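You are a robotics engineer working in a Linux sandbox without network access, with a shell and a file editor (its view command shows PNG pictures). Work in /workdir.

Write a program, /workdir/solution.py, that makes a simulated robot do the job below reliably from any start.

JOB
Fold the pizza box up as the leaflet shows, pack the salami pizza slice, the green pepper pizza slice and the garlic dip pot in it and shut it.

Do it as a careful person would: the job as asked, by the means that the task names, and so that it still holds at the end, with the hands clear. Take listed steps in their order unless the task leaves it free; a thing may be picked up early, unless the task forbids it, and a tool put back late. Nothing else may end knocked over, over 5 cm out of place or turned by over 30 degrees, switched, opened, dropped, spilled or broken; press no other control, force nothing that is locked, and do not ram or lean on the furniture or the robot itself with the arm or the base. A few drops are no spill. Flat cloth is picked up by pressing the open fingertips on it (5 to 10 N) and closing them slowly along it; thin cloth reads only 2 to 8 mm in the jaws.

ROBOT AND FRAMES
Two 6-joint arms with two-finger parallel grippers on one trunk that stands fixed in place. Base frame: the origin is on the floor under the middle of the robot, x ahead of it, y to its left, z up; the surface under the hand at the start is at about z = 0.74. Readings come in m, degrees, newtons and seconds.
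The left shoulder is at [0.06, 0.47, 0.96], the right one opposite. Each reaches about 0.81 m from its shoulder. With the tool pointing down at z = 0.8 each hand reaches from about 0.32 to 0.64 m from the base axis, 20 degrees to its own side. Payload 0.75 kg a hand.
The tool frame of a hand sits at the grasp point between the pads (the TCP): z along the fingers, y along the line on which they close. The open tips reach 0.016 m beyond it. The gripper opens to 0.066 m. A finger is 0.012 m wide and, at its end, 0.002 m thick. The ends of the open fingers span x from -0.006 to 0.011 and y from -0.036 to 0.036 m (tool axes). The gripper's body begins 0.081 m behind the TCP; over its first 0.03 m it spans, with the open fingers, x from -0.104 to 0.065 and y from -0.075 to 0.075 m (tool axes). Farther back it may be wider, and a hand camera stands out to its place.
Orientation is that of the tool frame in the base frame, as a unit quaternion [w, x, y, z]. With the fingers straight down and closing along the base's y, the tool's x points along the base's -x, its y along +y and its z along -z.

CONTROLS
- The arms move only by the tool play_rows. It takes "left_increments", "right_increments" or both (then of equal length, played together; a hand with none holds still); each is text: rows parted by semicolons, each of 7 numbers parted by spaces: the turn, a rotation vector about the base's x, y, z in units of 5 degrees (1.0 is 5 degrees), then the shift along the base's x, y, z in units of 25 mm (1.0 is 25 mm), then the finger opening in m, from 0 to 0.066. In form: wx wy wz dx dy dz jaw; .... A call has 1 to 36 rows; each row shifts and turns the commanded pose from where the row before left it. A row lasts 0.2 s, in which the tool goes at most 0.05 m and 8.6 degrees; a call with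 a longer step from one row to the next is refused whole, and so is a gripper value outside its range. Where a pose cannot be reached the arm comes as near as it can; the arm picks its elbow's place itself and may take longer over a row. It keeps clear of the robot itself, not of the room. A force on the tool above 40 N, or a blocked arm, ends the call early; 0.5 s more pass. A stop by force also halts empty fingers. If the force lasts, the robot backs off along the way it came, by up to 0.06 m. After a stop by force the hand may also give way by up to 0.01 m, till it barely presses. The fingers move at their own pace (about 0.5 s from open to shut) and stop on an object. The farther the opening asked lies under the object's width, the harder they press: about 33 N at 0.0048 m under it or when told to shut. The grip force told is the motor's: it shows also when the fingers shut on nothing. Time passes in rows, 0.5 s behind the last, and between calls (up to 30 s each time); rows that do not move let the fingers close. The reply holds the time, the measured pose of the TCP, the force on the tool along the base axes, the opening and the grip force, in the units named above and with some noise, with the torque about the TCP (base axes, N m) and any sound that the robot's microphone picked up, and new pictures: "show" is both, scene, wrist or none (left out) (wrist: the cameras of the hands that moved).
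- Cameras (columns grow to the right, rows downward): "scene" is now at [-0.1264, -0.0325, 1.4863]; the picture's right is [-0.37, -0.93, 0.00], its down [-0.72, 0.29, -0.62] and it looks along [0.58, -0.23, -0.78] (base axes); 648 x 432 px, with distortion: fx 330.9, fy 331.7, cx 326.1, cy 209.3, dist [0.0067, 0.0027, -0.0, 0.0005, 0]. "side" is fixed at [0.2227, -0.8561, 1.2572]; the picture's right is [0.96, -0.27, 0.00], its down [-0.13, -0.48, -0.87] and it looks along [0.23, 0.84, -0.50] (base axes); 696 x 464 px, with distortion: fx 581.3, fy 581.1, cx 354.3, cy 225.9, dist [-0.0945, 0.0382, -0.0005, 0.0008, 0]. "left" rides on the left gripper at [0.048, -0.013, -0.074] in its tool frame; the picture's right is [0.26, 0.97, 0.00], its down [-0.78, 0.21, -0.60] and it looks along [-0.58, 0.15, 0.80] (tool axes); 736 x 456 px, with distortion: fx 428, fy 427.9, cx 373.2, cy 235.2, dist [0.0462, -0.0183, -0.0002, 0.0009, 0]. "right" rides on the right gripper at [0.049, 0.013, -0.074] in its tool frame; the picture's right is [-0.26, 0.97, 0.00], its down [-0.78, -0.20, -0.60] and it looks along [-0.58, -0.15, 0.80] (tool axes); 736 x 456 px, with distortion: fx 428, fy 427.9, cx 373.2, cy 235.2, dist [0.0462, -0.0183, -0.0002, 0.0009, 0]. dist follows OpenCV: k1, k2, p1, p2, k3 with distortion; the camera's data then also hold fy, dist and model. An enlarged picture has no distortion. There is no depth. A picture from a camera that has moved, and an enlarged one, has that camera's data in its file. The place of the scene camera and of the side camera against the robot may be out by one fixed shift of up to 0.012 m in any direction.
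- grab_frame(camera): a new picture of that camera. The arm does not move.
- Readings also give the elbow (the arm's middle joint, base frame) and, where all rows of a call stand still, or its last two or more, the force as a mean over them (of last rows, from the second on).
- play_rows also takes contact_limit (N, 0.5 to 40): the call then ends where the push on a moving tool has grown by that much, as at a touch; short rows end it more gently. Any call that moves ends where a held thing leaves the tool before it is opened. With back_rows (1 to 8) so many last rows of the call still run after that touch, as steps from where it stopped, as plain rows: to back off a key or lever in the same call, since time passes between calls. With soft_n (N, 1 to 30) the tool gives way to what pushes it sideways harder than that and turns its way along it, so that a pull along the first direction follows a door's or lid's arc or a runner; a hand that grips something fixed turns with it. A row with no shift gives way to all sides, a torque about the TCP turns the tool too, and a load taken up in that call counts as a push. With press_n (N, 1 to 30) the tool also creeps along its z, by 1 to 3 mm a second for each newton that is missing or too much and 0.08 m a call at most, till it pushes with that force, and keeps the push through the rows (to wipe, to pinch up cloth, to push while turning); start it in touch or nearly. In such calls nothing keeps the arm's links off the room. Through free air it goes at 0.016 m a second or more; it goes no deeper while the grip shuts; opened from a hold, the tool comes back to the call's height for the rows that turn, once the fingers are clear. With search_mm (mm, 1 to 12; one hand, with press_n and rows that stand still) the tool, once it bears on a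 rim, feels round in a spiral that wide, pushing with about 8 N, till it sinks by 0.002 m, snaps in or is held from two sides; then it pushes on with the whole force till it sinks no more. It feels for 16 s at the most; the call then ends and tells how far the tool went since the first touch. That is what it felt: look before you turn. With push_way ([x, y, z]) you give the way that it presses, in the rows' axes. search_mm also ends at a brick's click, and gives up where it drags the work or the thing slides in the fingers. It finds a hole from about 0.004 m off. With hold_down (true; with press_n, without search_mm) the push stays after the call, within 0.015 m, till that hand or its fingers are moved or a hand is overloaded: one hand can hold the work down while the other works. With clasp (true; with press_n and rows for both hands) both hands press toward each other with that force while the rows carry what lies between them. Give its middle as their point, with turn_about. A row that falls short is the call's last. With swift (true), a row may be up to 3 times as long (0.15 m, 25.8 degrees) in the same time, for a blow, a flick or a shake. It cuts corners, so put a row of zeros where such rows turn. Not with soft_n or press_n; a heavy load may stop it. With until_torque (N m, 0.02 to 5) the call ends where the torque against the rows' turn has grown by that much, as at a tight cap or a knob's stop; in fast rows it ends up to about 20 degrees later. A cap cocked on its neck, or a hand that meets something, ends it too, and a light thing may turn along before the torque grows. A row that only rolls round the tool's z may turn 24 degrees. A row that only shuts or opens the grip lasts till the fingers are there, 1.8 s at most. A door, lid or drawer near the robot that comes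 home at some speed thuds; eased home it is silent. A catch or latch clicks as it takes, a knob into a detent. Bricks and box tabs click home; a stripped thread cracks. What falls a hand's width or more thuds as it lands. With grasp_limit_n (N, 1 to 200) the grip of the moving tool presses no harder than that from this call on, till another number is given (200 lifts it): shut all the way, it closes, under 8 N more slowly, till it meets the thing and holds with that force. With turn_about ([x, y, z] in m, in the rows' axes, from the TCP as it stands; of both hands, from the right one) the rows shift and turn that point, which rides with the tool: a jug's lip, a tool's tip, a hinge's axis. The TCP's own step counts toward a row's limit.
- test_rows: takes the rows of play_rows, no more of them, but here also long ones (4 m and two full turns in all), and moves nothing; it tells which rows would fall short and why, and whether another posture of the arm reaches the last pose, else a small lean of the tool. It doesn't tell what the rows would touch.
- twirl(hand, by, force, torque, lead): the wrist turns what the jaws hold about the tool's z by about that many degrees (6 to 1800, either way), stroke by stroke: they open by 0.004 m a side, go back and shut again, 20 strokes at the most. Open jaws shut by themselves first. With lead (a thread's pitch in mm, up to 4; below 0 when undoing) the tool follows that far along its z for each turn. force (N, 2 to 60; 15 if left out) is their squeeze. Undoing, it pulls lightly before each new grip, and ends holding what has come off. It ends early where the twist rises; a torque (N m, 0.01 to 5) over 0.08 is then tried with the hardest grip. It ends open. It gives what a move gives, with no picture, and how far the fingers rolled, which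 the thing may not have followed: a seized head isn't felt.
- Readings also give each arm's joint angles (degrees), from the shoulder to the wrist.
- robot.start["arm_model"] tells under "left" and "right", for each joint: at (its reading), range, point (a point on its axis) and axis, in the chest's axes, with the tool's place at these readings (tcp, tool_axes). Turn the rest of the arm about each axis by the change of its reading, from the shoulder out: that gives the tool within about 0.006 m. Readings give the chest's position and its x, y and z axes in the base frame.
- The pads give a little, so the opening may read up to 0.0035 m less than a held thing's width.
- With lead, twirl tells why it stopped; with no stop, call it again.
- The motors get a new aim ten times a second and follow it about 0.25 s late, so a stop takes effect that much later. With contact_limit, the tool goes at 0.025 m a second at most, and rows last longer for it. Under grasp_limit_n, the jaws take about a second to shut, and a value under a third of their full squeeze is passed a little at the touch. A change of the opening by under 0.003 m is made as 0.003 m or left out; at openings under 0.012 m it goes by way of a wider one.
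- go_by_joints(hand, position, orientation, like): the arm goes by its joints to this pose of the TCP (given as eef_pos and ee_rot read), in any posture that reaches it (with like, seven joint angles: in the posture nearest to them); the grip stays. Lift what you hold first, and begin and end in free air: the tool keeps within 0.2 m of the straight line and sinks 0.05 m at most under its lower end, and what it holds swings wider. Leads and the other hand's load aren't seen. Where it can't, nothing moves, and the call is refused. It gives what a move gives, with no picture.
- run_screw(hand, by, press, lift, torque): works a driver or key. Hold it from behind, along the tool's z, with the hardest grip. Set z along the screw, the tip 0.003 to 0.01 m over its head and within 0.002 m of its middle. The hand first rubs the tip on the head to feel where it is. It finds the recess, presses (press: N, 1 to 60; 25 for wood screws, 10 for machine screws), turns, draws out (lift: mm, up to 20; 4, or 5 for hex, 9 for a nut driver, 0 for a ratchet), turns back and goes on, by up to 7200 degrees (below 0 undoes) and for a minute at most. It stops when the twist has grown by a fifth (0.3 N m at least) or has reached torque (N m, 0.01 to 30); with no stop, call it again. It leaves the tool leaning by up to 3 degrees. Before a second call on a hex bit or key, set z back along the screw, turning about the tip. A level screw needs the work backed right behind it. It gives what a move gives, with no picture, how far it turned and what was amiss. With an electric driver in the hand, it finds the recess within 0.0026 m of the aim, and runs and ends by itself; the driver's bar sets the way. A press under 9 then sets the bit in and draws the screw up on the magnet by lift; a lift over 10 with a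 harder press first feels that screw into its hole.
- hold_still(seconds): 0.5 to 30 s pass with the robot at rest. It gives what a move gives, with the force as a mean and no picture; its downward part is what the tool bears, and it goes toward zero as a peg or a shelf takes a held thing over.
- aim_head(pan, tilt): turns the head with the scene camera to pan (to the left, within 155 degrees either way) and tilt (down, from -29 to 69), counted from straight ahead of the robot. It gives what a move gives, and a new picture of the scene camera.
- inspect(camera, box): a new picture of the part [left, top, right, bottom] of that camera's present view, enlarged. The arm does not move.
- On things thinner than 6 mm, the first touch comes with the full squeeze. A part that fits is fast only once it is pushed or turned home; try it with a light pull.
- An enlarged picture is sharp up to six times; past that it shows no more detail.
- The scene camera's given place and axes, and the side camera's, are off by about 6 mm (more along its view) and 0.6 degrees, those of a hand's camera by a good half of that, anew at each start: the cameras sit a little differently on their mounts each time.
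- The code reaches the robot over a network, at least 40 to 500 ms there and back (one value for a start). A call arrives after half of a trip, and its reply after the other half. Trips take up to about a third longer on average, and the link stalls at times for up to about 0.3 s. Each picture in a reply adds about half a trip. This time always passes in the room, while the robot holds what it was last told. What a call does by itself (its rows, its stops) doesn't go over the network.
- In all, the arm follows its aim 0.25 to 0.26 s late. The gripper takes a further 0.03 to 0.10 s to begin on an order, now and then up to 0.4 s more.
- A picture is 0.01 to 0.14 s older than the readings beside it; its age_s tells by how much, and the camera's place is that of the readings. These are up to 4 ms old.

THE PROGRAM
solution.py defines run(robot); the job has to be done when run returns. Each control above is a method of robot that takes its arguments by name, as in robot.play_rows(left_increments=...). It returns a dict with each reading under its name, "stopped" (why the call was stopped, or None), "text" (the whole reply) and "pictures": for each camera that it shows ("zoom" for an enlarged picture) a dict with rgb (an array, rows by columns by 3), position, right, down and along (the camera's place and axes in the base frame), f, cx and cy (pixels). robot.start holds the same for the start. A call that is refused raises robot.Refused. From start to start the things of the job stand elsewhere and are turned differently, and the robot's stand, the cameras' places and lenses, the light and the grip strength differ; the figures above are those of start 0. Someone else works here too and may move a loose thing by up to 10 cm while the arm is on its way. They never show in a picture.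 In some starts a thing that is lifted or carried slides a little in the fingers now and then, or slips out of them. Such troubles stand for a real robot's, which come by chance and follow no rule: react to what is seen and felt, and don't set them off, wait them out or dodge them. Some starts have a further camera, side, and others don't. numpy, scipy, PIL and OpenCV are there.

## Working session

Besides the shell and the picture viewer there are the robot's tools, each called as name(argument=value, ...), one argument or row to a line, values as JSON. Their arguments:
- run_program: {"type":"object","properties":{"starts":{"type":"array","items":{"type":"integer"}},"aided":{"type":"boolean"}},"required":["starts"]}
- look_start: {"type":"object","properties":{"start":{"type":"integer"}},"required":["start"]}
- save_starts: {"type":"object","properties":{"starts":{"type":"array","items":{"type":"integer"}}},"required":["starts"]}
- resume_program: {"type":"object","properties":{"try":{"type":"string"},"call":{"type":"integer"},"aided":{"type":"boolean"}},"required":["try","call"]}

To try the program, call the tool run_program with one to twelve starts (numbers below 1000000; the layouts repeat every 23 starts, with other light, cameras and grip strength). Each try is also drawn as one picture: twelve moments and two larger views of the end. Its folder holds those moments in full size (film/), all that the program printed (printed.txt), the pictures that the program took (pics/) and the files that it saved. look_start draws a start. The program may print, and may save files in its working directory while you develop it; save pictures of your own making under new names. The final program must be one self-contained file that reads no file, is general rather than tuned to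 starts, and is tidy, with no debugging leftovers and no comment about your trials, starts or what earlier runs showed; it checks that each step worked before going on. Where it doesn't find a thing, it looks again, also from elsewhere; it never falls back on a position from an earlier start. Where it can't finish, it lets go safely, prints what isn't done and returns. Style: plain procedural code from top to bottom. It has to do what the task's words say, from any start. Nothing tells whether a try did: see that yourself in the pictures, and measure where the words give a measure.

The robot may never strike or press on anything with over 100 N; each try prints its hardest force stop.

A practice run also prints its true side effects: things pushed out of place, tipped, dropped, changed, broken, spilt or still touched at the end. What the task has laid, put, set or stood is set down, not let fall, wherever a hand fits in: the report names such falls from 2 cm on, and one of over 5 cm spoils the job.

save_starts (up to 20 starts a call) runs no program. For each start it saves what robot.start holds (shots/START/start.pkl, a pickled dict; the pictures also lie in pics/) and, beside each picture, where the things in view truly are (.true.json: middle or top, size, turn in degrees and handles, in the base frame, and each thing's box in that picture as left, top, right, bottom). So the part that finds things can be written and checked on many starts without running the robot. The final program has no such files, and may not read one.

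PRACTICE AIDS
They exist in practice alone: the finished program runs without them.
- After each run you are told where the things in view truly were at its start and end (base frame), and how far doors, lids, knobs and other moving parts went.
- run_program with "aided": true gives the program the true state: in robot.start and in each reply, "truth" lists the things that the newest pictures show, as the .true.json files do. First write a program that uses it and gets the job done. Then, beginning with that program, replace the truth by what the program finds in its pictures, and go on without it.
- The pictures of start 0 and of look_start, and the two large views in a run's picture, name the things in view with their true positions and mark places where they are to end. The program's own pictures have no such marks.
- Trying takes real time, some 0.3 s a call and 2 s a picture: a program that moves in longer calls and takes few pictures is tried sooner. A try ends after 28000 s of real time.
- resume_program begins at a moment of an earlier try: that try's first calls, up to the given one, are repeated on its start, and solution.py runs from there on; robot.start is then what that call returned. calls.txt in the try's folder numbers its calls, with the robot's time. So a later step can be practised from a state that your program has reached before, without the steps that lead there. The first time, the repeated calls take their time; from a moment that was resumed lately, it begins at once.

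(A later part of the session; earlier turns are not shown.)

```bash
cd /workdir; cat dev/eyes.py; cat dev/hooks.py; cat dev/aid.py; cat dev/build.py
```

```text
# ------------------------------------------------------------------ seeing

def lens(picture):
    K = [[picture["f"], 0, picture["cx"]], [0, picture.get("fy", picture["f"]), picture["cy"]], [0, 0, 1]]
    return np.array(K, float), np.array(picture.get("dist", np.zeros(5)), float)


def told_place(picture):
    u, _, v = np.linalg.svd(np.transpose([picture[k] for k in ("right", "down", "along")]))
    return frame(np.array(picture["position"]) * 1000 - Z * TABLE, u @ v)


def slight(x):
    return frame(x[:3], turn(x[3:6]))


def eye_of(picture):
    """Where the camera truly stood, as far as the calibration tells."""
    if picture["camera"] == "scene":
        return S["head"] @ told_place(picture)
    arm = ARM[picture["camera"]]
    p, R, _ = kinematics(picture["camera"], picture["joints"] + arm["offset"])
    return frame(p, R) @ arm["mount"] @ slight(arm["mount error"])


def rays_of(picture, pixels):
    flat = cv2.undistortPoints(np.array(pixels, float).reshape(-1, 1, 2), *lens(picture))[:, 0]
    return np.c_[flat, np.ones(len(flat))]


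def pixels_of(picture, points):
    seen = unapply(eye_of(picture), points).reshape(-1, 3)
    K, dist = lens(picture)
    if not dist.any():
        return seen[:, :2] / seen[:, 2:] * np.diag(K)[:2] + K[:2, 2]
    return cv2.projectPoints(seen, np.zeros(3), np.zeros(3), K, dist)[0][:, 0]


def on_level(eye, rays, height=0):
    ways = rays @ eye[:3, :3].T
    return eye[:3, 3] + ways * (height - eye[2, 3]) / np.minimum(ways[:, 2:], -0.02)


def sample(image, pixels):
    return map_coordinates(image, np.moveaxis(pixels, -1, 0)[::-1], order=1, mode="nearest")


def photo(camera, box=None):
    if box is None:
        picture = control("grab_frame", camera=camera)["pictures"][camera]
    else:
        picture = control("inspect", camera=camera, box=box)["pictures"]["zoom"]
    return develop(dict(picture, camera=camera, joints=read_joints(camera) if camera in HANDS else None))


def develop(picture):
    rgb = cv2.GaussianBlur(picture["rgb"].astype(np.float32), (0, 0), 1) + 4
    picture["hue"] = np.log(rgb[..., [0, 2]] / rgb[..., 1:2])
    picture["light"], picture["size"] = rgb.mean(2), rgb.shape[1::-1]
    return picture


def close_up(points, margin=25):
    """The scene camera's enlarged picture of these points."""
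    whole_view = S["overview"]
    pixels = pixels_of(whole_view, points)
    margin *= whole_view["f"] / 900
    size = np.array(whole_view["size"])
    low, high = np.clip(pixels.min(0) - margin, 0, size - 20), np.clip(pixels.max(0) + margin, 20, size)
    return photo("scene", [int(v) for v in (*low, *high)])


def grid_of(picture, pitch):
    rows, columns = picture["light"].shape
    return np.mgrid[pitch // 2:columns:pitch, pitch // 2:rows:pitch].reshape(2, -1).T


def learn_colours(pictures):
    """The hues of table and card in this camera: the two that fill the work area."""
    hues = []
    for picture in pictures:
        u, v = grid_of(picture, 4).T
        x, y, _ = on_level(eye_of(picture), rays_of(picture, np.c_[u, v])).T
        lit = picture["light"][v, u] > 0.5 * np.percentile(picture["light"], 80)
        hues.append(picture["hue"][v, u][lit & (x > 280) & (x < 590) & (y > -250) & (y < 450)])
    hues = np.vstack(hues)
    split = np.percentile(hues[:, 0], [3, 90]).mean()
    S["colours"][pictures[0]["camera"]] = [np.median(hues[k], axis=0) for k in (hues[:, 0] < split, hues[:, 0] > split)]


def survey(picture):
    """Finds rays to card, to bare table and to the border between the two."""
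    table, card = S["colours"][picture["camera"]]
    span = card - table
    tint = (picture["hue"] - table) @ span / (span @ span)
    stray = np.abs((picture["hue"] - table) @ [-span[1], span[0]]) / (span @ span)
    known = (picture["light"] > 0.42 * np.percentile(picture["light"], 80)) & (stray < 0.4)
    kind = known * ((np.abs(tint - 1) < 0.35) * 1.0 - (np.abs(tint) < 0.35))
    spots = grid_of(picture, picture.get("pitch", 14))
    kinds = kind[spots[:, 1], spots[:, 0]]
    smooth = cv2.GaussianBlur(tint, (0, 0), 1)
    slope = np.stack(np.gradient(smooth)[::-1], -1)
    inside = (smooth > 0.5).astype(np.uint8)
    v, u = np.nonzero((inside - cv2.erode(inside, np.ones((3, 3), np.uint8)))[6:-6, 6:-6])
    v, u = v + 6, u + 6
    steep = np.maximum(np.linalg.norm(slope[v, u], axis=1), 0.02)[:, None]
    inward = slope[v, u] / steep
    border = np.c_[u, v] - inward * np.clip((smooth[v, u][:, None] - 0.5) / steep, 0, 1.5)
    border = border[(sample(kind, border + 7 * inward) > 0.9) & (sample(kind, border - 5 * inward) < -0.9)]
    border = border[::len(border) // 700 + 1]
    picture["areas"] = rays_of(picture, spots[kinds != 0]), kinds[kinds != 0]
    picture["border"] = rays_of(picture, border) if len(border) else np.zeros((0, 3))
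    return picture


def corners_of(name, box, folds):
    """A panel's corners, on its outer face and on its inner one."""
    outline = np.array(PANELS[name][3], float)
    faces = [np.c_[outline, np.full(len(outline), z)] for z in (0, CARD)]
    return apply(panel_frame(name, box, folds), faces)


def all_corners():
    return np.vstack([corners_of(name, S["box"], S["folds"])[0] for name in PANELS])


def silhouette(picture):
    """Signed distance on the table, in the box's frame, from what the box hides from the camera."""
    eye = unapply(S["box"], eye_of(picture)[:3, 3])
    mask = np.zeros((1600, 1200), np.uint8)
    for name in PANELS:
        corners = corners_of(name, WORLD, S["folds"])
        cast = eye + (corners - eye) * eye[2] / np.maximum(eye[2] - corners[..., 2:], 1)
        outer, inner = np.int32(np.round((cast[..., :2] + [300, 480]) * 32))
        sides = np.stack([outer, inner, np.roll(inner, 1, 0), np.roll(outer, 1, 0)], 1)
        for polygon in (outer, inner, *sides):
            cv2.fillPoly(mask, [polygon], 1, shift=4)
    mask = cv2.morphologyEx(mask, cv2.MORPH_CLOSE, np.ones((7, 7), np.uint8))
    outside, inside = (cv2.distanceTransform(m, cv2.DIST_L2, 5) for m in (1 - mask, mask))
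    return np.where(mask, 1 - inside, outside) / 2


def distances(picture, field, box, rays):
    spots = (unapply(box, on_level(eye_of(picture), rays))[:, :2] + [300, 480]) * 2
    return sample(field, spots)


def misfit(picture, field, box, tolerance):
    """How far the box misses the picture: by areas while the tolerance is wide, else by its border."""
    if tolerance <= 4:
        return distances(picture, field, box, picture["border"])
    rays, kinds = picture["areas"]
    return np.maximum(0, distances(picture, field, box, rays) * kinds)


def best_fit(misfits, x, tolerance, trust=0.1):
    """Robust least squares; x counts in units of its expected spread. Returns x and what is left."""
    for _ in range(12):
        off = misfits(x)
        slopes = np.array([(misfits(x + d) - off) / 0.02 for d in 0.02 * np.eye(len(x))])
        weighted = slopes * trust / (tolerance ** 2 + off ** 2)
        step = np.linalg.solve(weighted @ slopes.T + np.eye(len(x)), -weighted @ off - x)
        x = x + step * min(1.5, 1.5 / max(np.abs(step).max(), 1e-9))
        if np.abs(step).max() < 0.004:
            break
    return x, np.log1p((misfits(x) / tolerance) ** 2).sum()


def moved(box, x):
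    return box @ frame([x[0], x[1], 0], turn(Z, x[2]))


def agreement(picture):
    """The share of the border that lies on the box's outline, among what lies near the box."""
    off = np.abs(distances(picture, silhouette(picture), S["box"], picture["border"]))
    return np.sum(off < 2) / max(50, np.sum(off < 25))


def fit_place(picture, tolerances):
    for tolerance in tolerances:
        field, box, spread = silhouette(picture), S["box"], np.array([20, 20, 8])
        x, left = best_fit(lambda x: misfit(picture, field, moved(box, x * spread), tolerance),
                           np.zeros(3), tolerance, trust=20)
        S["box"] = moved(box, x * spread)
    return left


def find_blank():
    """Searches the scene camera's whole view for the flat blank."""
    learn_colours([S["overview"]])
    picture, found = survey(dict(S["overview"], pitch=4)), []
    for heading in (-60, -30, 0, 30):
        S["box"] = frame([430, 0, 0], turn(Z, heading)) @ frame([0, 90, 0])
        found.append((fit_place(picture, [40, 10]), heading, S["box"]))
    S["box"] = min(found)[2]
    picture = survey(close_up(all_corners(), 40))
    fit_place(picture, [8, 3, 1])
    return picture


def fit_robot(pictures):
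    """Fits the joints' offsets, the cameras' mounts and the blank's place to all the pictures at once."""
    spread = np.r_[np.tile([0.8, 0.5, 0.5, 2.5, 2, 2.5] + [3.5] * 3 + [0.35] * 3, 2), [10] * 3, [0.6] * 3, 30, 30, 5]
    box, head = S["box"], frame(told_place(S["overview"])[:3, 3])

    def adopt(x):
        x = x * spread
        for hand, part in zip(HANDS, (x[:12], x[12:24])):
            ARM[hand].update({"offset": part[:6], "mount error": part[6:]})
        S["head"] = head @ slight(x[24:30]) @ np.linalg.inv(head)
        S["box"] = moved(box, x[30:])

    def misfits(x):
        adopt(x)
        return np.concatenate([misfit(p, f, S["box"], tolerance) for p, f in zip(pictures, fields)])

    x = np.zeros(len(spread))
    for tolerance in (25, 8, 3, 1):
        fields = [silhouette(picture) for picture in pictures]
        x = best_fit(misfits, x, tolerance, trust=1 if tolerance > 4 else 0.15)[0]
        adopt(x)

# ------------------------------------------------------------ development hooks
import pickle, base64, zlib, traceback
np.set_printoptions(precision=1,suppress=True,linewidth=200)
D=dict(n=0,T={},log=[],tag='',map=np.eye(4))
FPS=['front wall','wall top','inner wall','far front ear','near front ear','far side','near side']
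LPS=['back wall','lid','far wing','near wing','flap']
TN={'far side':'left side','near side':'right side','far front ear':'left front ear','near front ear':'right front ear','far back ear':'left back ear','near back ear':'right back ear','far wing':'left lid wing','near wing':'right lid wing','flap':'lid flap'}
def note(*a):
    with open('log.txt','a') as f: print(D['n'],*a,file=f)
def xyt(B): return np.r_[B[:2,3],turn_of(B[:3,:3])[2]]
_control=control
def control(name,**kw):
    before=state() if name in('inspect','grab_frame') else None
    r=_control(name,**kw); D['n']+=1
    if 'truth' in r: D['T'].update({t['name'].replace('pizza box ',''):t for t in r['truth']})
    if 'truth' in r: D['seen']=[t['name'].replace('pizza box ','') for t in r['truth']]
    d={k:v for k,v in r.items() if k not in('pictures','arm_model')}
    d['pictures']={c:{k:v for k,v in p.items() if k!='rgb'} for c,p in r.get('pictures',{}).items()}
    for c,p in r.get('pictures',{}).items(): cv2.imwrite('p%03d_%s.jpg'%(D['n'],c),p['rgb'][:,:,::-1],[1,96])
    d.update(n=D['n'],name=name,kw=kw,state=before,tag=D['tag'],aim={h:ARM[h]['aim'] for h in HANDS},T=dict(D['T']),map=D['map'])
    D['log'].append(d)
    if r.get('stopped'): note('STOP',r['stopped'][:70])
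    for l in r['text'].split('\n'):
        if any(w in l for w in('sound','heard','short','click','thud','reach','itself')): note('>>',l[:200])
    return r
def state():
    s={k:v for k,v in S.items() if k!='robot' and not k.startswith('_')}
    s['reply']={k:v for k,v in S['reply'].items() if k not in('pictures','truth','text','arm_model')}
    if 'overview' in s: s['overview']={k:v for k,v in s['overview'].items() if k not in('rgb','hue','light','areas','border')}
    return pickle.dumps((s,ARM,D['n'],D['T'],D['map']))
def mark(name):
    open('mark_%s.pkl'%name,'wb').write(state()); note('MARK',name)
def true_folds(T=None):
    return {p:(T or D['T']).get(TN.get(p,p),{}).get('now',0) for p in PANELS}
def true_box(T=None,M=None):
    T=T or D['T'];t=T['pizza box'];c=np.array(t['centre'])*1000;c[2]=0
    return (D['map'] if M is None else M)@frame(c,turn(Z,t['yaw']-180))
def st(tag,hand,T=None,parts=()):
    if 'dry' in D: return
    T=S['box'] if T is None else T;a=ARM[hand]['aim'];Q=T[:3,:3].T;extra=[]
    if D['T']:
        t=D['T']['pizza box'];f=true_folds();b=np.linalg.inv(S['box'])@true_box()
        extra=['box %.0f %.0f %.0f'%tuple(xyt(b)),'tilt %d'%t['tilt'] if t['tilt'] else '',*[str(f[p])+('' if TN.get(p,p) in D.get('seen',[]) else '?') for p in parts]]
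    note(tag,hand[0],where(hand,a['tip'],T),'F',np.round(Q@S['reply'][hand+'_ft_force']).astype(int),'gap %.1f'%gap(hand),*extra)
def rep(tag,name,T):
    if 'dry' in D: return
    st(tag,'right',T);photo('right')
    if D['T']: t=D['T'][name];note('  ',unapply(true_box(),apply(D['map'],np.array(t['centre'])*1000-Z*TABLE)),t['yaw'],t['tilt'],S['reply']['right_gripper_force'])
def peek():
    if 'dry' not in D: close_up(all_corners())
def run(robot):
    if RESUME:
        s,a,D['n'],D['T'],D['map']=pickle.loads(zlib.decompress(base64.b64decode(RESUME)));S.update(s);ARM.update(a);S['robot']=robot
    else:
        wake(robot);D['T'].update({t['name'].replace('pizza box ',''):t for t in robot.start.get('truth',[])})
    try: main()
    except Trouble as e: note('TROUBLE',e);print('TROUBLE',e)
    except Exception: note('CRASH',traceback.format_exc());print(traceback.format_exc())
    finally:
        note('END',{k:v for k,v in true_folds().items() if abs(v)>1})
        pickle.dump(D['log'],open('log.pkl','wb'))
def main():
    names=[f.__name__ for f in STEPS]
    for f in STEPS[names.index(FROM) if FROM else 0:]:
        D['tag']=f.__name__;mark(f.__name__);f()
        if f is calibrate and D['T'] and 'dry' not in D:
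            ns=[n for n in PANELS if TN.get(n,n) in D['T'] and n in('lid','flap','inner wall','front wall','back wall','wall top')]
            v=np.array(D['T']['inner wall']['centre'])-D['T']['lid flap']['centre'];c=np.array(D['T']['pizza box']['centre'])*[1000,1000,0]
            D['map']=S['box']@np.linalg.inv(frame(c,turn(Z,np.degrees(np.arctan2(-v[0],v[1])))))
    mark('end')
def look():
    if 'dry' in D: return
    p=survey(close_up(all_corners(),40));S['box']=true_box();S['folds']=true_folds();b=S['box']
    fit_place(p,[3,1]);d=xyt(np.linalg.inv(b)@S['box']);a=agreement(p)
    note('look',xyt(b),'vis',d,'%.2f'%a,{k:v for k,v in S['folds'].items() if abs(v-D.setdefault('last',{}).get(k,0))>2});D['last']=dict(S['folds'])
    if a<0.6 or apart(b,S['box'])>6: S['box']=b
FT={'salami pizza slice':(611,-359,92),'green pepper pizza slice':(526,-368,101),'garlic dip pot':(439,-378,0)}
def find_food(name,camera='scene'):
    if 'dry' in D: x,y,yaw=FT[name]
    else:
        if camera=='scene': close_up(np.array([[280,-230,0],[700,-230,0],[280,-520,0],[700,-520,0]]),0)
        else: photo(camera)
        t=D['T'][name];x,y,_=apply(D['map'],np.array(t['centre'])*1000);yaw=t['yaw']
    if 'pot' in name: return frame([x,y,12],turn(Z,90))
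    return frame([x-11*cos(yaw),y-11*sin(yaw),12],turn(Z,yaw))
import sys,base64,zlib,pickle,glob
# build.py "parts" [run mark]
src=''.join(open('/workdir/dev/'+f+'.py').read()+'\n' for f in sys.argv[1].split())
res=''
if len(sys.argv)>2:
    d=glob.glob('/workdir/runs/%s*'%sys.argv[2])[0];b=open(d+'/mark_%s.pkl'%sys.argv[3],'rb').read()
    res=base64.b64encode(zlib.compress(b)).decode();print('resume',d.split('/')[-1],'call',pickle.loads(b)[2])
open('/workdir/solution.py','w').write(src+'RESUME=%r\nFROM=%r\n'%(res,sys.argv[3] if res else None))
```

```bash
cd /workdir; cat dev/dry.py; cat dev/off.py; cat lg.sh tr.py mont.py; ls runs | tail -20; ls runs/039_start4 | head -20; ls runs/039_start4 | wc -l; df -h /workdir | tail -1
```

```text
# dry run of solution.py's main with ideal arms: reach, joint limits, clearances
import sys,os,pickle,numpy as np
from scipy.spatial import cKDTree
os.makedirs('/tmp/dry',exist_ok=True);os.chdir('/tmp/dry')
g={};exec(open('/workdir/solution.py').read(),g);globals().update({k:v for k,v in g.items() if not k.startswith('__')})
st0=pickle.load(open('/workdir/shots/15/start.pkl','rb'))
def boxpts(x,y,z,d=8):
    a=[np.linspace(lo,hi,max(2,int((hi-lo)/d)+1)) for lo,hi in(x,y,z)];P=np.array(np.meshgrid(*a)).reshape(3,-1).T
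    return P[np.any([(P[:,i]==a[i][0])|(P[:,i]==a[i][-1]) for i in range(3)],0)]
BODY=np.vstack([boxpts((-30,30),(-75,75),(-105,-81)),boxpts((-110,-30),(-25,25),(-135,-81)),boxpts((40,65),(-20,20),(-90,-64)),boxpts((-30,30),(-30,30),(-230,-105),12)])
def fingers(j):
    o=[]
    for z in np.arange(16,-81,-4):
        t=min(1,(16-z)/48);w=6+16*t;th=2+19*t
        for s in(1,-1):
            for x in np.linspace(-w,w,5)+1: o+=[(x,s*(j/2+(16-z)*0.035),z),(x,s*(j/2+th),z)]
    return np.array(o)
def cloud(h,q,j):
    p,R,_=kinematics(h,q);m=ARM[h]['model'];w=p-R[:,2]*200
    Q=turn(unit(m['axis'][0]),q[0]-m['at'][0]);sh=np.array(m['point'][1])*1000
    e=S['chest']+sh+Q@turn(unit(m['axis'][1]),q[1]-m['at'][1])@(np.array(m['point'][3])*1000-sh)
    return BODY@R.T+p,fingers(j)@R.T+p,np.linspace(e,w,20)
def paneld(P):
    best=(999,'')
    for n,(_,_,_,o) in PANELS.items():
        L=unapply(panel_frame(n,S['box'],S['folds']),P);o=np.array(o);lo=np.r_[o.min(0),0];hi=np.r_[o.max(0),3]
        best=min(best,(np.linalg.norm(np.maximum(0,np.maximum(lo-L,L-hi)),axis=1).min(),n))
    return best
REC={}
def row_for(h,w):
    q=solve_joints(h,tcp_of(w),w['R'],ARM[h]['q']);ARM[h]['q']=q;ARM[h]['aim']=w;REC.setdefault(h,[]).append((q,w));return ''
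CUR={}
def control(name,**kw):
    if name!='play_rows': return dict(stopped=None,pictures={})
    f=sys._getframe(1)
    while f.f_code.co_name in('move','go','settle','travel','work'): f=f.f_back
    f0=f.f_code.co_name
    n=max(map(len,REC.values()));hh=999;out={h:dict(lim=999,reach=0,tab=999,pan=(999,''),fin=(999,''),x=0,jump=0) for h in REC}
    for k in range(n):
        for h in REC:
            q,w=REC[h][k];CUR[h]=cloud(h,q,w['jaw']);o=out[h];rg=np.array(ARM[h]['model']['range'])[JOINTS]
            o['lim']=min(o['lim'],np.min(np.r_[q-rg[:,0],rg[:,1]-q]));o['reach']=max(o['reach'],np.linalg.norm(tcp_of(w)-w['R'][:,2]*200-S['chest']-[60,470*ARM[h]['side'],0]))
            B=CUR[h][0]
            if '-t' in sys.argv and (B[B[:,0]<195,2]-90).min(initial=999)<10: b=B[B[:,0]<195];print(D['tag'],tcp_of(w),b[b[:,2].argmin()],w['R'][:,2],w['R'][:,0])
            o['tab']=min(o['tab'],B[:,2].min(),(B[B[:,0]<195,2]-90).min(initial=999));o['pan']=min(o['pan'],paneld(B));F=CUR[h][1];o['low']=min(o.get('low',99),F[:,2].min());F=F[F[:,2]>25]
            if f0 in('hold','let_go'): o['fin']=min(o['fin'],paneld(F))
            o['q4']=min(o.get('q4',99),q[4]);o['x']=max(o['x'],(B[:,0]-0.4*B[:,2]).max())
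            if k: o['jump']=max(o['jump'],np.abs(q-REC[h][k-1][0]).max())
        if len(CUR)==2:
            a,b=[np.vstack(CUR[h][:2]) for h in HANDS];ta,tb=cKDTree(a),cKDTree(b)
            hh=min(hh,ta.query(b)[0].min(),ta.query(CUR['right'][2])[0].min()-30,tb.query(CUR['left'][2])[0].min()-30)
    f=sys._getframe(1)
    while f.f_code.co_name in('move','go','settle','travel','work'): f=f.f_back
    s=''
    for h,o in out.items():
        bad=[('lim %d'%o['lim'])*int(o['lim']<6),('reach %d'%o['reach'])*int(o['reach']>600),('tab %d'%o['tab'])*int(o['tab']<20),('pan %d %s'%o['pan'])*int(o['pan'][0]<15),('fin %d %s'%o['fin'])*int(o['fin'][0]<12),('x %d'%o['x'])*int(o['x']>595),('jump %d'%o['jump'])*int(o['jump']>20),('LOW %d'%o['low'])*int(o['low']<-5),('q4 %d'%o['q4'])*int(o['q4']<13)]
        if any(bad) or VERB: s+=' | %s %s %s'%(h[0],' '.join(b for b in bad if b),np.round(ARM[h]['q']).astype(int))
        p,R,_=kinematics(h,ARM[h]['q']);x=Rotation.from_matrix(R).as_quat();r=S['reply'];q7=np.zeros(7);q7[JOINTS]=ARM[h]['q']
        r.update({h+'_eef_pos':(p+Z*TABLE)/1000,h+'_ee_rot':[x[3],*x[:3]],h+'_joint angles':q7,h+'_finger_gap':max(2,ARM[h]['aim']['jaw'])/1000})
    if (s or hh<15) and D.setdefault("np",[]).append(1) is None and len(D["np"])<(400 if VERB else 100): print(D['tag'],f.f_code.co_name,f.f_lineno-OFF,'hh %d'%hh,s)
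    REC.clear();return dict(stopped=None,pictures={})
OFF=open('/workdir/solution.py').read().split('# ------------------------------------------------------------ common moves')[0].count('\n');VERB='-v' in sys.argv
g.update(row_for=row_for,control=control,note=lambda *a:None,mark=lambda n:None,FROM=None);D['dry']=1
class Rb: start=st0
wake(Rb);S['box']=frame([431,124,0],turn(Z,-2));S['folds']={p:0 for p in PANELS}
if '-e' in sys.argv: exec(sys.argv[sys.argv.index('-e')+1],g)
else: g['STEPS'].pop(0);g['main']()
# offline helpers: load the pictures of a run
import pickle,glob,sys,time
for f in('core','eyes'): exec(open('/workdir/dev/%s.py'%f).read())
np.set_printoptions(precision=2,suppress=True,linewidth=200)
sys.path.insert(0,'/workdir');from mont import mont
def load(d):
    L=pickle.load(open(d+'/log.pkl','rb'));s,a,_,T=pickle.loads(open(d+'/mark_begin.pkl','rb').read())
    S.clear();S.update(s);ARM.update(a);S.update(head=WORLD,colours={},folds=dict.fromkeys(PANELS,0));P=[]
    for r in L:
        if 'left_eef_pos' in r: S['reply']=r
        for c,p in r['pictures'].items():
            cam=r['kw'].get('camera',c);im=cv2.imread(d+'/p%03d_%s.jpg'%(r['n'],c))[:,:,::-1]
            p=dict(p,rgb=im,camera=cam,joints=read_joints(cam) if cam in HANDS else None,n=r['n'],T=r['T'],kind=c,state=r.get('state'))
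            if cam in HANDS and c==cam: ARM[cam]['mount']=np.linalg.inv(frame(*read_pose(cam)))@told_place(p);ARM[cam]['mount error']=np.zeros(6)
            P.append(develop(p))
    return L,P
def tbox(T):
    t=T['pizza box'];c=np.array(t['centre'])*1000;c[2]=0;return frame(c,turn(Z,t['yaw']-180))
def xyt(B): return np.r_[B[:2,3],turn_of(B[:3,:3])[2]]
def draw(p,sc=1):
    im=cv2.resize(p['rgb'][:,:,::-1],None,fx=sc,fy=sc,interpolation=cv2.INTER_CUBIC)
    for n in PANELS:
        c=corners_of(n,S['box'],S['folds'])[1];c=np.vstack([np.linspace(a,b,12) for a,b in zip(c,np.roll(c,-1,0))]);z=unapply(eye_of(p),c);c=c[z[:,2]>0.6*np.linalg.norm(z,axis=1)]
        if len(c):
            for u in pixels_of(p,c): cv2.circle(im,tuple(np.int32((u+.5)*sc)),1,(255,0,0),-1)
    if 'border' in p and len(p['border']):
        for u in pixels_of(p,apply(eye_of(p),p['border']*100)): cv2.circle(im,tuple(np.int32((u+.5)*sc)),0,(0,0,255),-1)
    return im
# lg.sh run start [from to]
awk -v a=${3:-0} -v b=${4:-9999} '$1+0>=a && $1+0<=b' /workdir/runs/$1_start$2/log.txt | sed 's/  */ /g; s/\[ /[/g; s/\. / /g; s/\.\]/]/g' | cut -c1-${W:-170}
# tr.py run start a b hands "parts": hand poses (box frame), misses, forces
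import sys,pickle,numpy as np
exec(open('/workdir/dev/off.py').read());np.set_printoptions(precision=0,suppress=True,linewidth=200)
d='/workdir/runs/%s_start%s'%tuple(sys.argv[1:3]);L=pickle.load(open(d+'/log.pkl','rb'));a,b=int(sys.argv[3]),int(sys.argv[4])
f=max(glob.glob(d+'/mark_*.pkl'),key=lambda f:pickle.load(open(f,'rb'))[2]);s,A,*_=pickle.load(open(f,'rb'));S.update(s);ARM.update(A)
for r in L:
    if r['state']: S['box']=pickle.loads(r['state'])[0].get('box',WORLD)
    if a<=r['n']<=b and r['name']!='inspect':
        S['reply']=r;B=r['map']@tbox(r['T']) if r['T'] else S['box'];o=[]
        for h in HANDS:
            if h[0] in sys.argv[5]:
                w=r['aim'][h];p=where(h,w['tip']);o+=[h[0],unapply(B,p),'miss',(w['point']-p)@B[:3,:3],'F',np.array(r[h+'_ft_force'])@B[:3,:3],'ff',w['force']@B[:3,:3]]+([read_joints(h)] if 'q' in sys.argv[5] else [])+(['gap %.1f'%gap(h)] if 'g' in sys.argv[5] else [])
        print(re.sub(r'\. | +',' ',' '.join(map(str,[r['n'],*o,xyt(B),*[r['T'].get(n,{}).get('now') for n in sys.argv[6].split(',') if n]]))).replace('  ',' ').replace('[ ','[').replace('.]',']'))
import sys,cv2,numpy as np
def mont(files,out,cols=3,w=648):
    ims=[]
    for f in files:
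        im=cv2.imread(f) if isinstance(f,str) else f
        h=int(w*2/3)
        s=min(w/im.shape[1],h/im.shape[0])
        r=cv2.resize(im,None,fx=s,fy=s,interpolation=cv2.INTER_AREA if s<1 else cv2.INTER_CUBIC)
        c=np.zeros((h,w,3),np.uint8); c[:r.shape[0],:r.shape[1]]=r[:h,:w]
        if isinstance(f,str): cv2.putText(c,'/'.join(f.split('/')[-3:]),(3,14),0,0.45,(0,255,255),1)
        ims.append(c)
    while len(ims)%cols: ims.append(np.zeros_like(ims[0]))
    cv2.imwrite(out,np.vstack([np.hstack(ims[i:i+cols]) for i in range(0,len(ims),cols)]))
if __name__=='__main__':
    mont(sys.argv[4:],sys.argv[1],int(sys.argv[2]),int(sys.argv[3]))
032_start15
033_start15
034_start15
035_start15
036_start15
037_start15
038_start1
038_start12
038_start15
038_start2
038_start4
038_start7
039_start0
039_start12
039_start18
039_start2
039_start21
039_start4
039_start7
039_start9
calls.txt
film
film.png
log.pkl
log.txt
mark_calibrate.pkl
mark_end.pkl
mark_fold_ears.pkl
mark_fold_flap.pkl
mark_fold_front.pkl
mark_fold_sides.pkl
mark_fold_wings.pkl
mark_pack_food.pkl
mark_shut_lid.pkl
p003_scene.jpg
p004_scene.jpg
p005_zoom.jpg
p008_left.jpg
p010_left.jpg
p012_left.jpg
99
/dev/vda        252G  2.5G   79G   4% /
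```

```bash
cd /workdir; sh lg.sh 039 4 | cut -c1-170 | tail -150
```

```text
216 MARK fold_front
220 look [392.1 117.3 -5.7] vis [-0.7 0.5 0.1] 0.88 {}
224 out l [16.9 1.5 99.6] F [0 -2 -7] gap 50.3 box 1 -1 -0 90.6
230 out l [17.5 -0.1 95.8] F [0 -1 -6] gap 50.3 box -0 0 -0 92.0
234 edge l [109.7 2.3 -0.1] F [15 9 14] gap 65.9 box -0 0 -0 -0.0
235 toe l [99.7 2.5 -0.7] F [8 -5 -2] gap 65.9 box -0 0 -0 2.7
236 arc 14 l [96.6 2.8 19.6] F [5 -7 -5] gap 65.9 box -0 0 -0 8.2
237 arc 22 l [91.8 2.9 32.2] F [7 0 -5] gap 65.9 box -0 0 -0 13.1
238 arc 30 l [85.9 2.7 44.4] F [4 2 -6] gap 65.9 box -0 0 -0 20.4
239 arc 38 l [79 2.6 52.2] F [5 3 -5] gap 59.3 box -0 0 -0 24.5
240 arc 44 l [71.4 1.8 59.4] F [5 1 -4] gap 54.2 box -0 0 -0 30.2
241 arc 55 l [51 1.2 68.2] F [3 1 -4] gap 43.7 box -0 0 -0 47.0
242 arc 67 l [34.1 1.2 72.4] F [7 10 2] gap 33.1 box -0 0 -0 59.9
243 arc 79 l [16.6 1.4 75.8] F [6 8 2] gap 30.4 box -0 0 -0 74.1
244 arc 88 l [2.6 1.4 77.7] F [6 10 2] gap 30.4 box -0 0 -0 84.6
245 back l [80.1 1.6 51.3] F [-2 -3 3] gap 58.1 box -0 0 -0 40.8
249 under l [65.8 -0.7 63.7] F [2 6 4] gap 55.4 box -0 0 -0 47.3 1.5 1.4 86.6 86.0 89.6 88.9
250 roll 1.0 l [-10.5 0.9 91.4] F [5 7 4] gap 55.0 box -0 0 -0 90.5 9.4 7.8 90.0 90.1 89.4 88.4
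251 roll 2.0 l [-28.4 0.5 81.5] F [5 5 6] gap 55.4 box -0 0 -0 90.5 31.2 13.0 90.1 90.1 89.4 88.4
252 roll 3.0 l [-39.3 1.1 64.1] F [3 4 8] gap 55.8 box -0 0 -0 90.5 59.0 13.0 90.0 90.0 89.4 88.4
253 roll 4.0 l [-38.3 1.1 37.5] F [1 3 2] gap 55.8 box 1 0 -0 88.2 97.2 14.3 89.5 89.5 90.0 90.0
254 roll 5.0 l [-21.7 -1 11 ] F [2 7 8] gap 55.8 box 1 0 -0 88.8 97.4 61.4 89.5 89.5 90.0 90.0
255 low l [-2.6 -2.1 2.2] F [4 7 7] gap 42.5 box 1 0 -0 88.7 96.6 62.3 89.5 89.5 90.0 90.0
256 clamp l [-2 -1.7 3.2] F [-12 -5 -12] gap 8.2 box 0 1 -0 90.0 70.8 109.4 89.6 89.6 90.0 90.0
259 >> heard: click, click
260 drag l [-4.3 2.1 1.5] F [-9 1 11] gap 25.7 box -2 2 2 89.6 80.4 100.0 89.6 89.6 90.0 90.0
262 free l [-13.2 0.6 4.8] F [6 6 2] gap 24.2 box -2 2 2 89.5 80.5 98.6 89.6 89.6 90.0 90.0
267 look [389.1 119.3 -3.7] vis [-0.7 -0 -0.4] 0.90 {'front wall': 89.5, 'wall top': 80.5, 'inner wall': 98.6, 'far side': 90.0, 'near side': 90.0, 'far front ear': 89.6,
272 ridge 5 l [-0.3 90.4 53.1] F [0 -1 10] gap 65.5 box 1 0 0 89.6 80.5 98.6 89.6 89.6 90.0 90.0
273 ridge 22 l [-0.3 90.3 51.8] F [1 -1 23] gap 65.5 box 1 0 0 89.4 89.7 89.5 89.6 89.6 90.0 90.0
277 look [389.1 119.3 -3.7] vis [-0.6 0 -0.4] 0.91 {'wall top': 89.7, 'inner wall': 89.5}
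277 MARK fold_wings
279 look [389.1 119.3 -3.7] vis [-0.6 0 -0.4] 0.91 {}
281 grip l [89.6 39.9 26.4] F [-1 1 3] gap 2.3 box -1 -0 0 
284 there l [91.1 40.1 30.8] F [-2 1 -6] gap 2.3 box 9 28 1 tilt 1
288 look [400 146.3 -2.7] vis [-0.2 0.4 0.5] 1.00 {}
292 look [401 145.4 -1.7] vis [-0.1 0.3 -0.4] 1.00 {}
298 edge r [42.3 0.2 -0.3] F [28 9 0] gap 65.9 box 0 -0 0 0.0
299 toe r [37.5 0.1 -1.3] F [12 -3 7] gap 65.9 box 2 -0 -1 6.6
300 arc 14 r [36.4 0.2 3.7] F [24 5 -9] gap 65.9 box 2 -1 -1 13.9
301 arc 22 r [34.2 -0.1 11.1] F [24 6 -6] gap 65.9 box 2 -1 -1 24.8
302 arc 30 r [33.1 -0.2 14 ] F [21 5 -7] gap 65.9 box 2 -1 -1 29.0
303 arc 38 r [29.6 0 18.8] F [18 5 -7] gap 60.1 box 2 -1 -1 36.9
304 arc 44 r [27.1 -0.1 21.6] F [16 3 -6] gap 54.6 box 2 -1 -1 42.1
305 arc 69 r [13.6 0.4 30.1] F [16 4 -1] gap 31.6 box 2 -1 -1 66.6
306 arc 90 r [-0.6 1.7 29.2] F [16 4 -2] gap 31.6 box 2 -1 -1 88.2
307 arc 111 r [-12.3 1.7 27.4] F [13 4 1] gap 30.8 box 2 -1 -1 111.9
308 arc 132 r [-21 1.8 22.3] F [9 4 4] gap 30.4 box 2 -1 -1 132.4
309 arc 144 r [-23.3 1.8 19.4] F [7 3 5] gap 30.4 box 2 -1 -1 139.3
310 arc 156 r [-29.3 1.8 9.8] F [3 1 7] gap 30.4 box 2 -1 -1 161.6
311 arc 166 r [-30.5 1.6 6.9] F [-1 1 6] gap 30.4 box 2 -1 -1 168.5
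312 arc 166 r [-30.5 1.6 6.8] F [-2 0 6] gap 30.4 box 2 -1 -1 168.8
313 arc 166 r [-30.7 1.3 6.8] F [-6 0 5] gap 30.8 box 2 -1 -1 168.8
314 arc 166 r [-30.8 1.2 6.8] F [-2 0 4] gap 30.8 box 2 -1 -1 168.8
315 back r [3 1.2 28.5] F [-11 -6 2] gap 30.4 box 2 -1 -1 99.7
323 look [403 144.4 -2.7] vis [-0.1 0.5 -0.2] 1.00 {'far wing': 99.7}
325 look [403 144.4 -2.7] vis [-0.1 0.4 -0.1] 1.00 {}
327 grip l [91.8 41.7 29.6] F [2 0 3] gap 2.3 box 0 -0 0 
331 there l [91 40 30.5] F [-5 4 2] gap 2.3 box -16 11 13 
335 look [387.9 156.3 10.3] vis [0.1 0.4 0.3] 1.00 {}
340 look [388.9 156.3 10.3] vis [-0.5 0.4 0.4] 1.00 {}
346 edge r [41 2.5 -0.2] F [25 6 7] gap 65.9 box -0 -0 -0 0.0
347 toe r [36.3 3.5 -1.6] F [3 -4 -5] gap 65.9 box -3 -1 1 6.2
348 arc 14 r [35.2 3.6 3.7] F [6 -1 -7] gap 65.9 box -3 -1 1 13.5
349 arc 22 r [33.7 3.7 8.4] F [11 2 -8] gap 65.9 box -3 -1 1 20.4
350 arc 30 r [30.9 3.6 15.5] F [11 2 -8] gap 65.9 box -3 -1 1 31.3
351 arc 38 r [26.5 3 19.8] F [5 1 -6] gap 60.5 box -3 -1 1 39.1
352 arc 44 r [23.6 2.4 22 ] F [6 1 -5] gap 55.0 box -3 -1 1 44.8
353 arc 69 r [10.6 0.7 28.4] F [10 2 2] gap 31.6 box -3 -1 1 67.4
354 arc 90 r [5.1 0.6 26.2] F [14 3 4] gap 31.6 box -3 -1 1 73.2
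355 arc 111 r [-7.4 -0.4 26.1] F [14 5 7] gap 31.6 box -3 -1 1 98.3
356 arc 132 r [-19.5 -0.8 21.2] F [10 2 7] gap 30.8 box -3 -1 1 127.8
357 arc 144 r [-23.4 -0.6 17.6] F [7 2 10] gap 30.4 box -3 -1 1 138.7
358 arc 156 r [-26.4 -0.8 13 ] F [6 2 8] gap 30.4 box -3 -1 1 150.8
359 arc 166 r [-28.5 -0.8 8 ] F [3 2 9] gap 30.4 box -3 -1 1 163.2
360 back r [6.7 0.2 31.8] F [-8 -4 -4] gap 30.8 box -3 -1 1 90.3
368 look [385.9 155.3 11.3] vis [-0.2 -0.2 0.5] 1.00 {'near wing': 90.3}
368 MARK fold_flap
371 look [385.9 155.3 11.3] vis [0 -0.2 0.4] 1.00 {}
375 edge r [41.7 -0.7 -0.1] F [22 -9 12] gap 65.9 box -0 -1 -0 -0.0
376 toe r [37.7 -2 -0.9] F [14 14 2] gap 65.9 box -0 -1 -0 7.3
377 arc 14 r [37.1 -1.9 1.4] F [15 9 -7] gap 65.9 box -0 -1 -0 10.7
378 arc 22 r [35.4 -1.8 8.9] F [16 0 -5] gap 65.9 box -0 -1 -0 21.8
379 arc 30 r [30.7 -1.9 17.2] F [14 -5 -2] gap 65.9 box -0 -1 -0 35.5
380 arc 38 r [12.3 -3.8 20.3] F [6 0 -3] gap 59.3 box -0 -1 -0 63.4
381 arc 44 r [9.3 -3.9 21 ] F [-2 15 -4] gap 54.2 box -0 -1 -0 67.8
382 arc 69 r [5.3 -4.5 21.7] F [6 -13 1] gap 32.0 box -0 -1 -0 75.9
383 arc 90 r [6.3 -5.4 21.1] F [10 -14 1] gap 29.6 box -0 -1 -0 74.8
384 arc 111 r [-5.7 -5.6 21.7] F [6 -8 6] gap 29.3 box -0 -1 -0 104.6
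385 arc 132 r [-13.5 -5.6 18.3] F [1 4 6] gap 28.9 box -0 -1 -0 127.1
386 arc 136 r [-15.5 -5.7 16.7] F [2 2 6] gap 28.9 box -0 -1 -0 133.0
387 arc 140 r [-17.6 -5.8 14.6] F [6 -12 6] gap 28.9 box -0 -1 -0 140.8
388 arc 142 r [-17.8 -5.8 14.7] F [4 -8 4] gap 29.3 box -0 -1 -0 141.1
389 back r [12.1 -3 22.7] F [-6 15 -4] gap 28.9 box -0 -1 -0 79.1
397 look [385.9 155.3 11.3] vis [-0.5 0.5 0.3] 1.00 {'flap': 79.0}
397 MARK pack_food
399 look [385.9 155.3 11.3] vis [-0.5 0.5 0.4] 1.00 {}
401 grip l [89.9 40.9 29.5] F [-3 2 4] gap 2.3 box -1 -1 1 
404 there l [91.8 39.3 29.6] F [10 -6 -3] gap 2.3 box -44 -48 -17 
408 look [352.2 100.1 -5.7] vis [-0.6 0.5 -0.5] 0.85 {}
419 grip r [-0.8 -1.3 11.4] F [0 3 2] gap 33.9 box 1 -0 1 
420 [224.4 -442 22 ] 94.0 0 1.3
425 over r [-0.8 1 22.6] F [10 -1 -2] gap 35.1 box 1 -0 1 
426 [43.5 -12.5 26 ] 69.0 1 4.8
430 off r [-1.2 0.8 103.3] F [-1 0 -6] gap 46.0 box 1 -0 1 
431 [44.5 -12.4 13 ] 69.0 0 0.1
434 look [352.2 100.1 -5.7] vis [-0.7 0.6 -0.5] 0.85 {}
446 grip r [1 1.3 10.8] F [1 -2 -1] gap 36.7 box 1 -1 1 
447 [139.5 -466 22 ] 103.0 0 4.0
452 over r [-1.4 1.5 22.8] F [-1 1 -5] gap 36.7 box 1 -1 1 
453 [-45.8 -13.9 27 ] 97.0 1 3.5
457 off r [-0.8 1 103.5] F [-1 0 -4] gap 48.8 box 1 -1 1 
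458 [-43.2 -9.6 13 ] 96.0 0 0.1
461 look [352.2 100.1 -5.7] vis [-0.7 0.7 -0.5] 0.85 {}
474 grip r [0.3 -1.4 20.3] F [0 2 2] gap 47.6 box 1 -1 1 
475 [57.5 -489.7 23 ] -80.0 0 6.8
480 over r [0.5 0.1 32.9] F [6 -2 -5] gap 47.6 box 1 -1 1 
481 [1.6 42.4 28 ] -86.0 0 6.4
485 off r [-1.8 1.2 101.4] F [-1 1 -5] gap 59.7 box 1 -1 1 
486 [2.5 43.5 14 ] -87.0 0 0.1
489 look [352.2 100.1 -5.7] vis [-0.6 0.7 -0.6] 0.84 {}
489 MARK shut_lid
495 rim l [92.1 40 37.3] F [0 -2 1] gap 2.0 box 1 0 -0 -0.0 -0.0? 99.6? 90.3? 79.0?
498 pinch r [81.8 -265 23.7] F [1 3 3] gap 2.3 box 0 2 -0 0.0? -0.0 99.3 90.3 79.0
499 raised r [85.6 -176.7 147 ] F [-9 -19 0] gap 3.5 box 2 6 -0 0.0? 12.8 94.0 90.3 79.0
504 look [353.2 106.1 -6.7] vis [-0.3 1.6 0.2] 0.51 {}
505 under r [28.5 -311.6 27.3] F [-6 -9 6] gap 0.0 box 3 6 0 0.0? -0.9 98.4 90.3 79.0
506 lid 51 r [22.8 -230.2 167.5] F [-2 -2 -7] gap 0.0 box 1 4 -1 0.0? 12.2 98.4 90.3 79.0
507 lid 90 r [21.8 -101.5 145.4] F [-5 -11 2] gap 0.0 box 1 4 -1 77.3 12.1 98.4 90.3 79.0
508 lid 129 r [21.8 -41 116 ] F [-5 -10 3] gap 0.0 box 1 4 -1 90.5 35.4 98.4 90.3 79.0
512 look [355.2 110.1 -7.7] vis [-0.1 1.3 0.4] 1.00 {'back wall': 90.5, 'lid': 35.8, 'far back ear': 90.0, 'near back ear': 90.0}
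514 ajar r [19.9 -19.2 70.3] F [-6 -13 7] gap 0.0 box -0 2 1 90.5 77.5 98.4 90.3? 78.9
515 look [355.1 113.1 -6.7] vis [0.1 1.2 -0.5] 1.00 {'lid': 77.5}
520 tuck l [15.5 93.3 69.6] F [-6 20 8] gap 0.0 box 1 1 0 90.5 77.4 98.4 90.3? 80.9
520 r [20.9 -20.3 70.4] F [-6 -19 10] gap 0.0 box 1 1 0 
522 STOP stopped in row 5 (right hand): the force on the tool passed its limit 
522 tuck l [14.7 110 74.9] F [-1 1 0] gap 0.0 box 1 -0 0 90.4 77.5 98.4 90.3? 79.4
522 r [21.3 -26.7 85.4] F [-2 -5 1] gap 0.0 box 1 -0 0 
523 tuck l [0.7 69.3 65.8] F [-1 1 3] gap 0.0 box 0 -3 0 87.7 94.3 98.4 90.3? 85.4
523 r [17.8 -15.4 53.6] F [2 -2 5] gap 0.0 box 0 -3 0 
525 tuck l [6.8 104.8 72.9] F [7 -3 -6] gap 0.0 box 0 -3 0 87.8 94.3 98.4 90.3? 85.5
525 r [17.7 -15.4 53.5] F [-2 -3 6] gap 0.0 box 0 -3 0 
526 home 12 r [17.8 -12.9 53.2] F [-6 -13 12] gap 0.0 box 0 -2 0 90.5 91.5 98.4 90.3? 88.8
527 home 16 r [18.1 -12.3 53.1] F [-2 -4 17] gap 0.0 box 0 -2 0 90.5 91.5 98.4 90.3? 88.9
528 look [355.2 112.1 -6.7] vis [-0.1 0.7 -0.2] 1.00 {'lid': 91.5, 'flap': 88.9}
529 press l [3.6 70.7 47.8] F [-1 0 7] gap 0.0 box 1 -1 0 90.5 91.5 98.4 90.3? 88.9
537 look [356.2 112.1 -6.7] vis [-1.1 0.6 -0.2] 1.00 {}
539 look [356.2 112.1 -6.7] vis [-1.1 0.7 -0.2] 0.99 {}
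539 MARK end
539 END {'front wall': 89.4, 'wall top': 89.6, 'inner wall': 89.6, 'back wall': 90.5, 'lid': 92.6, 'flap': 87.0, 'far side': 89.6, 'near side': 89.6, 'far front ear': 89.
```

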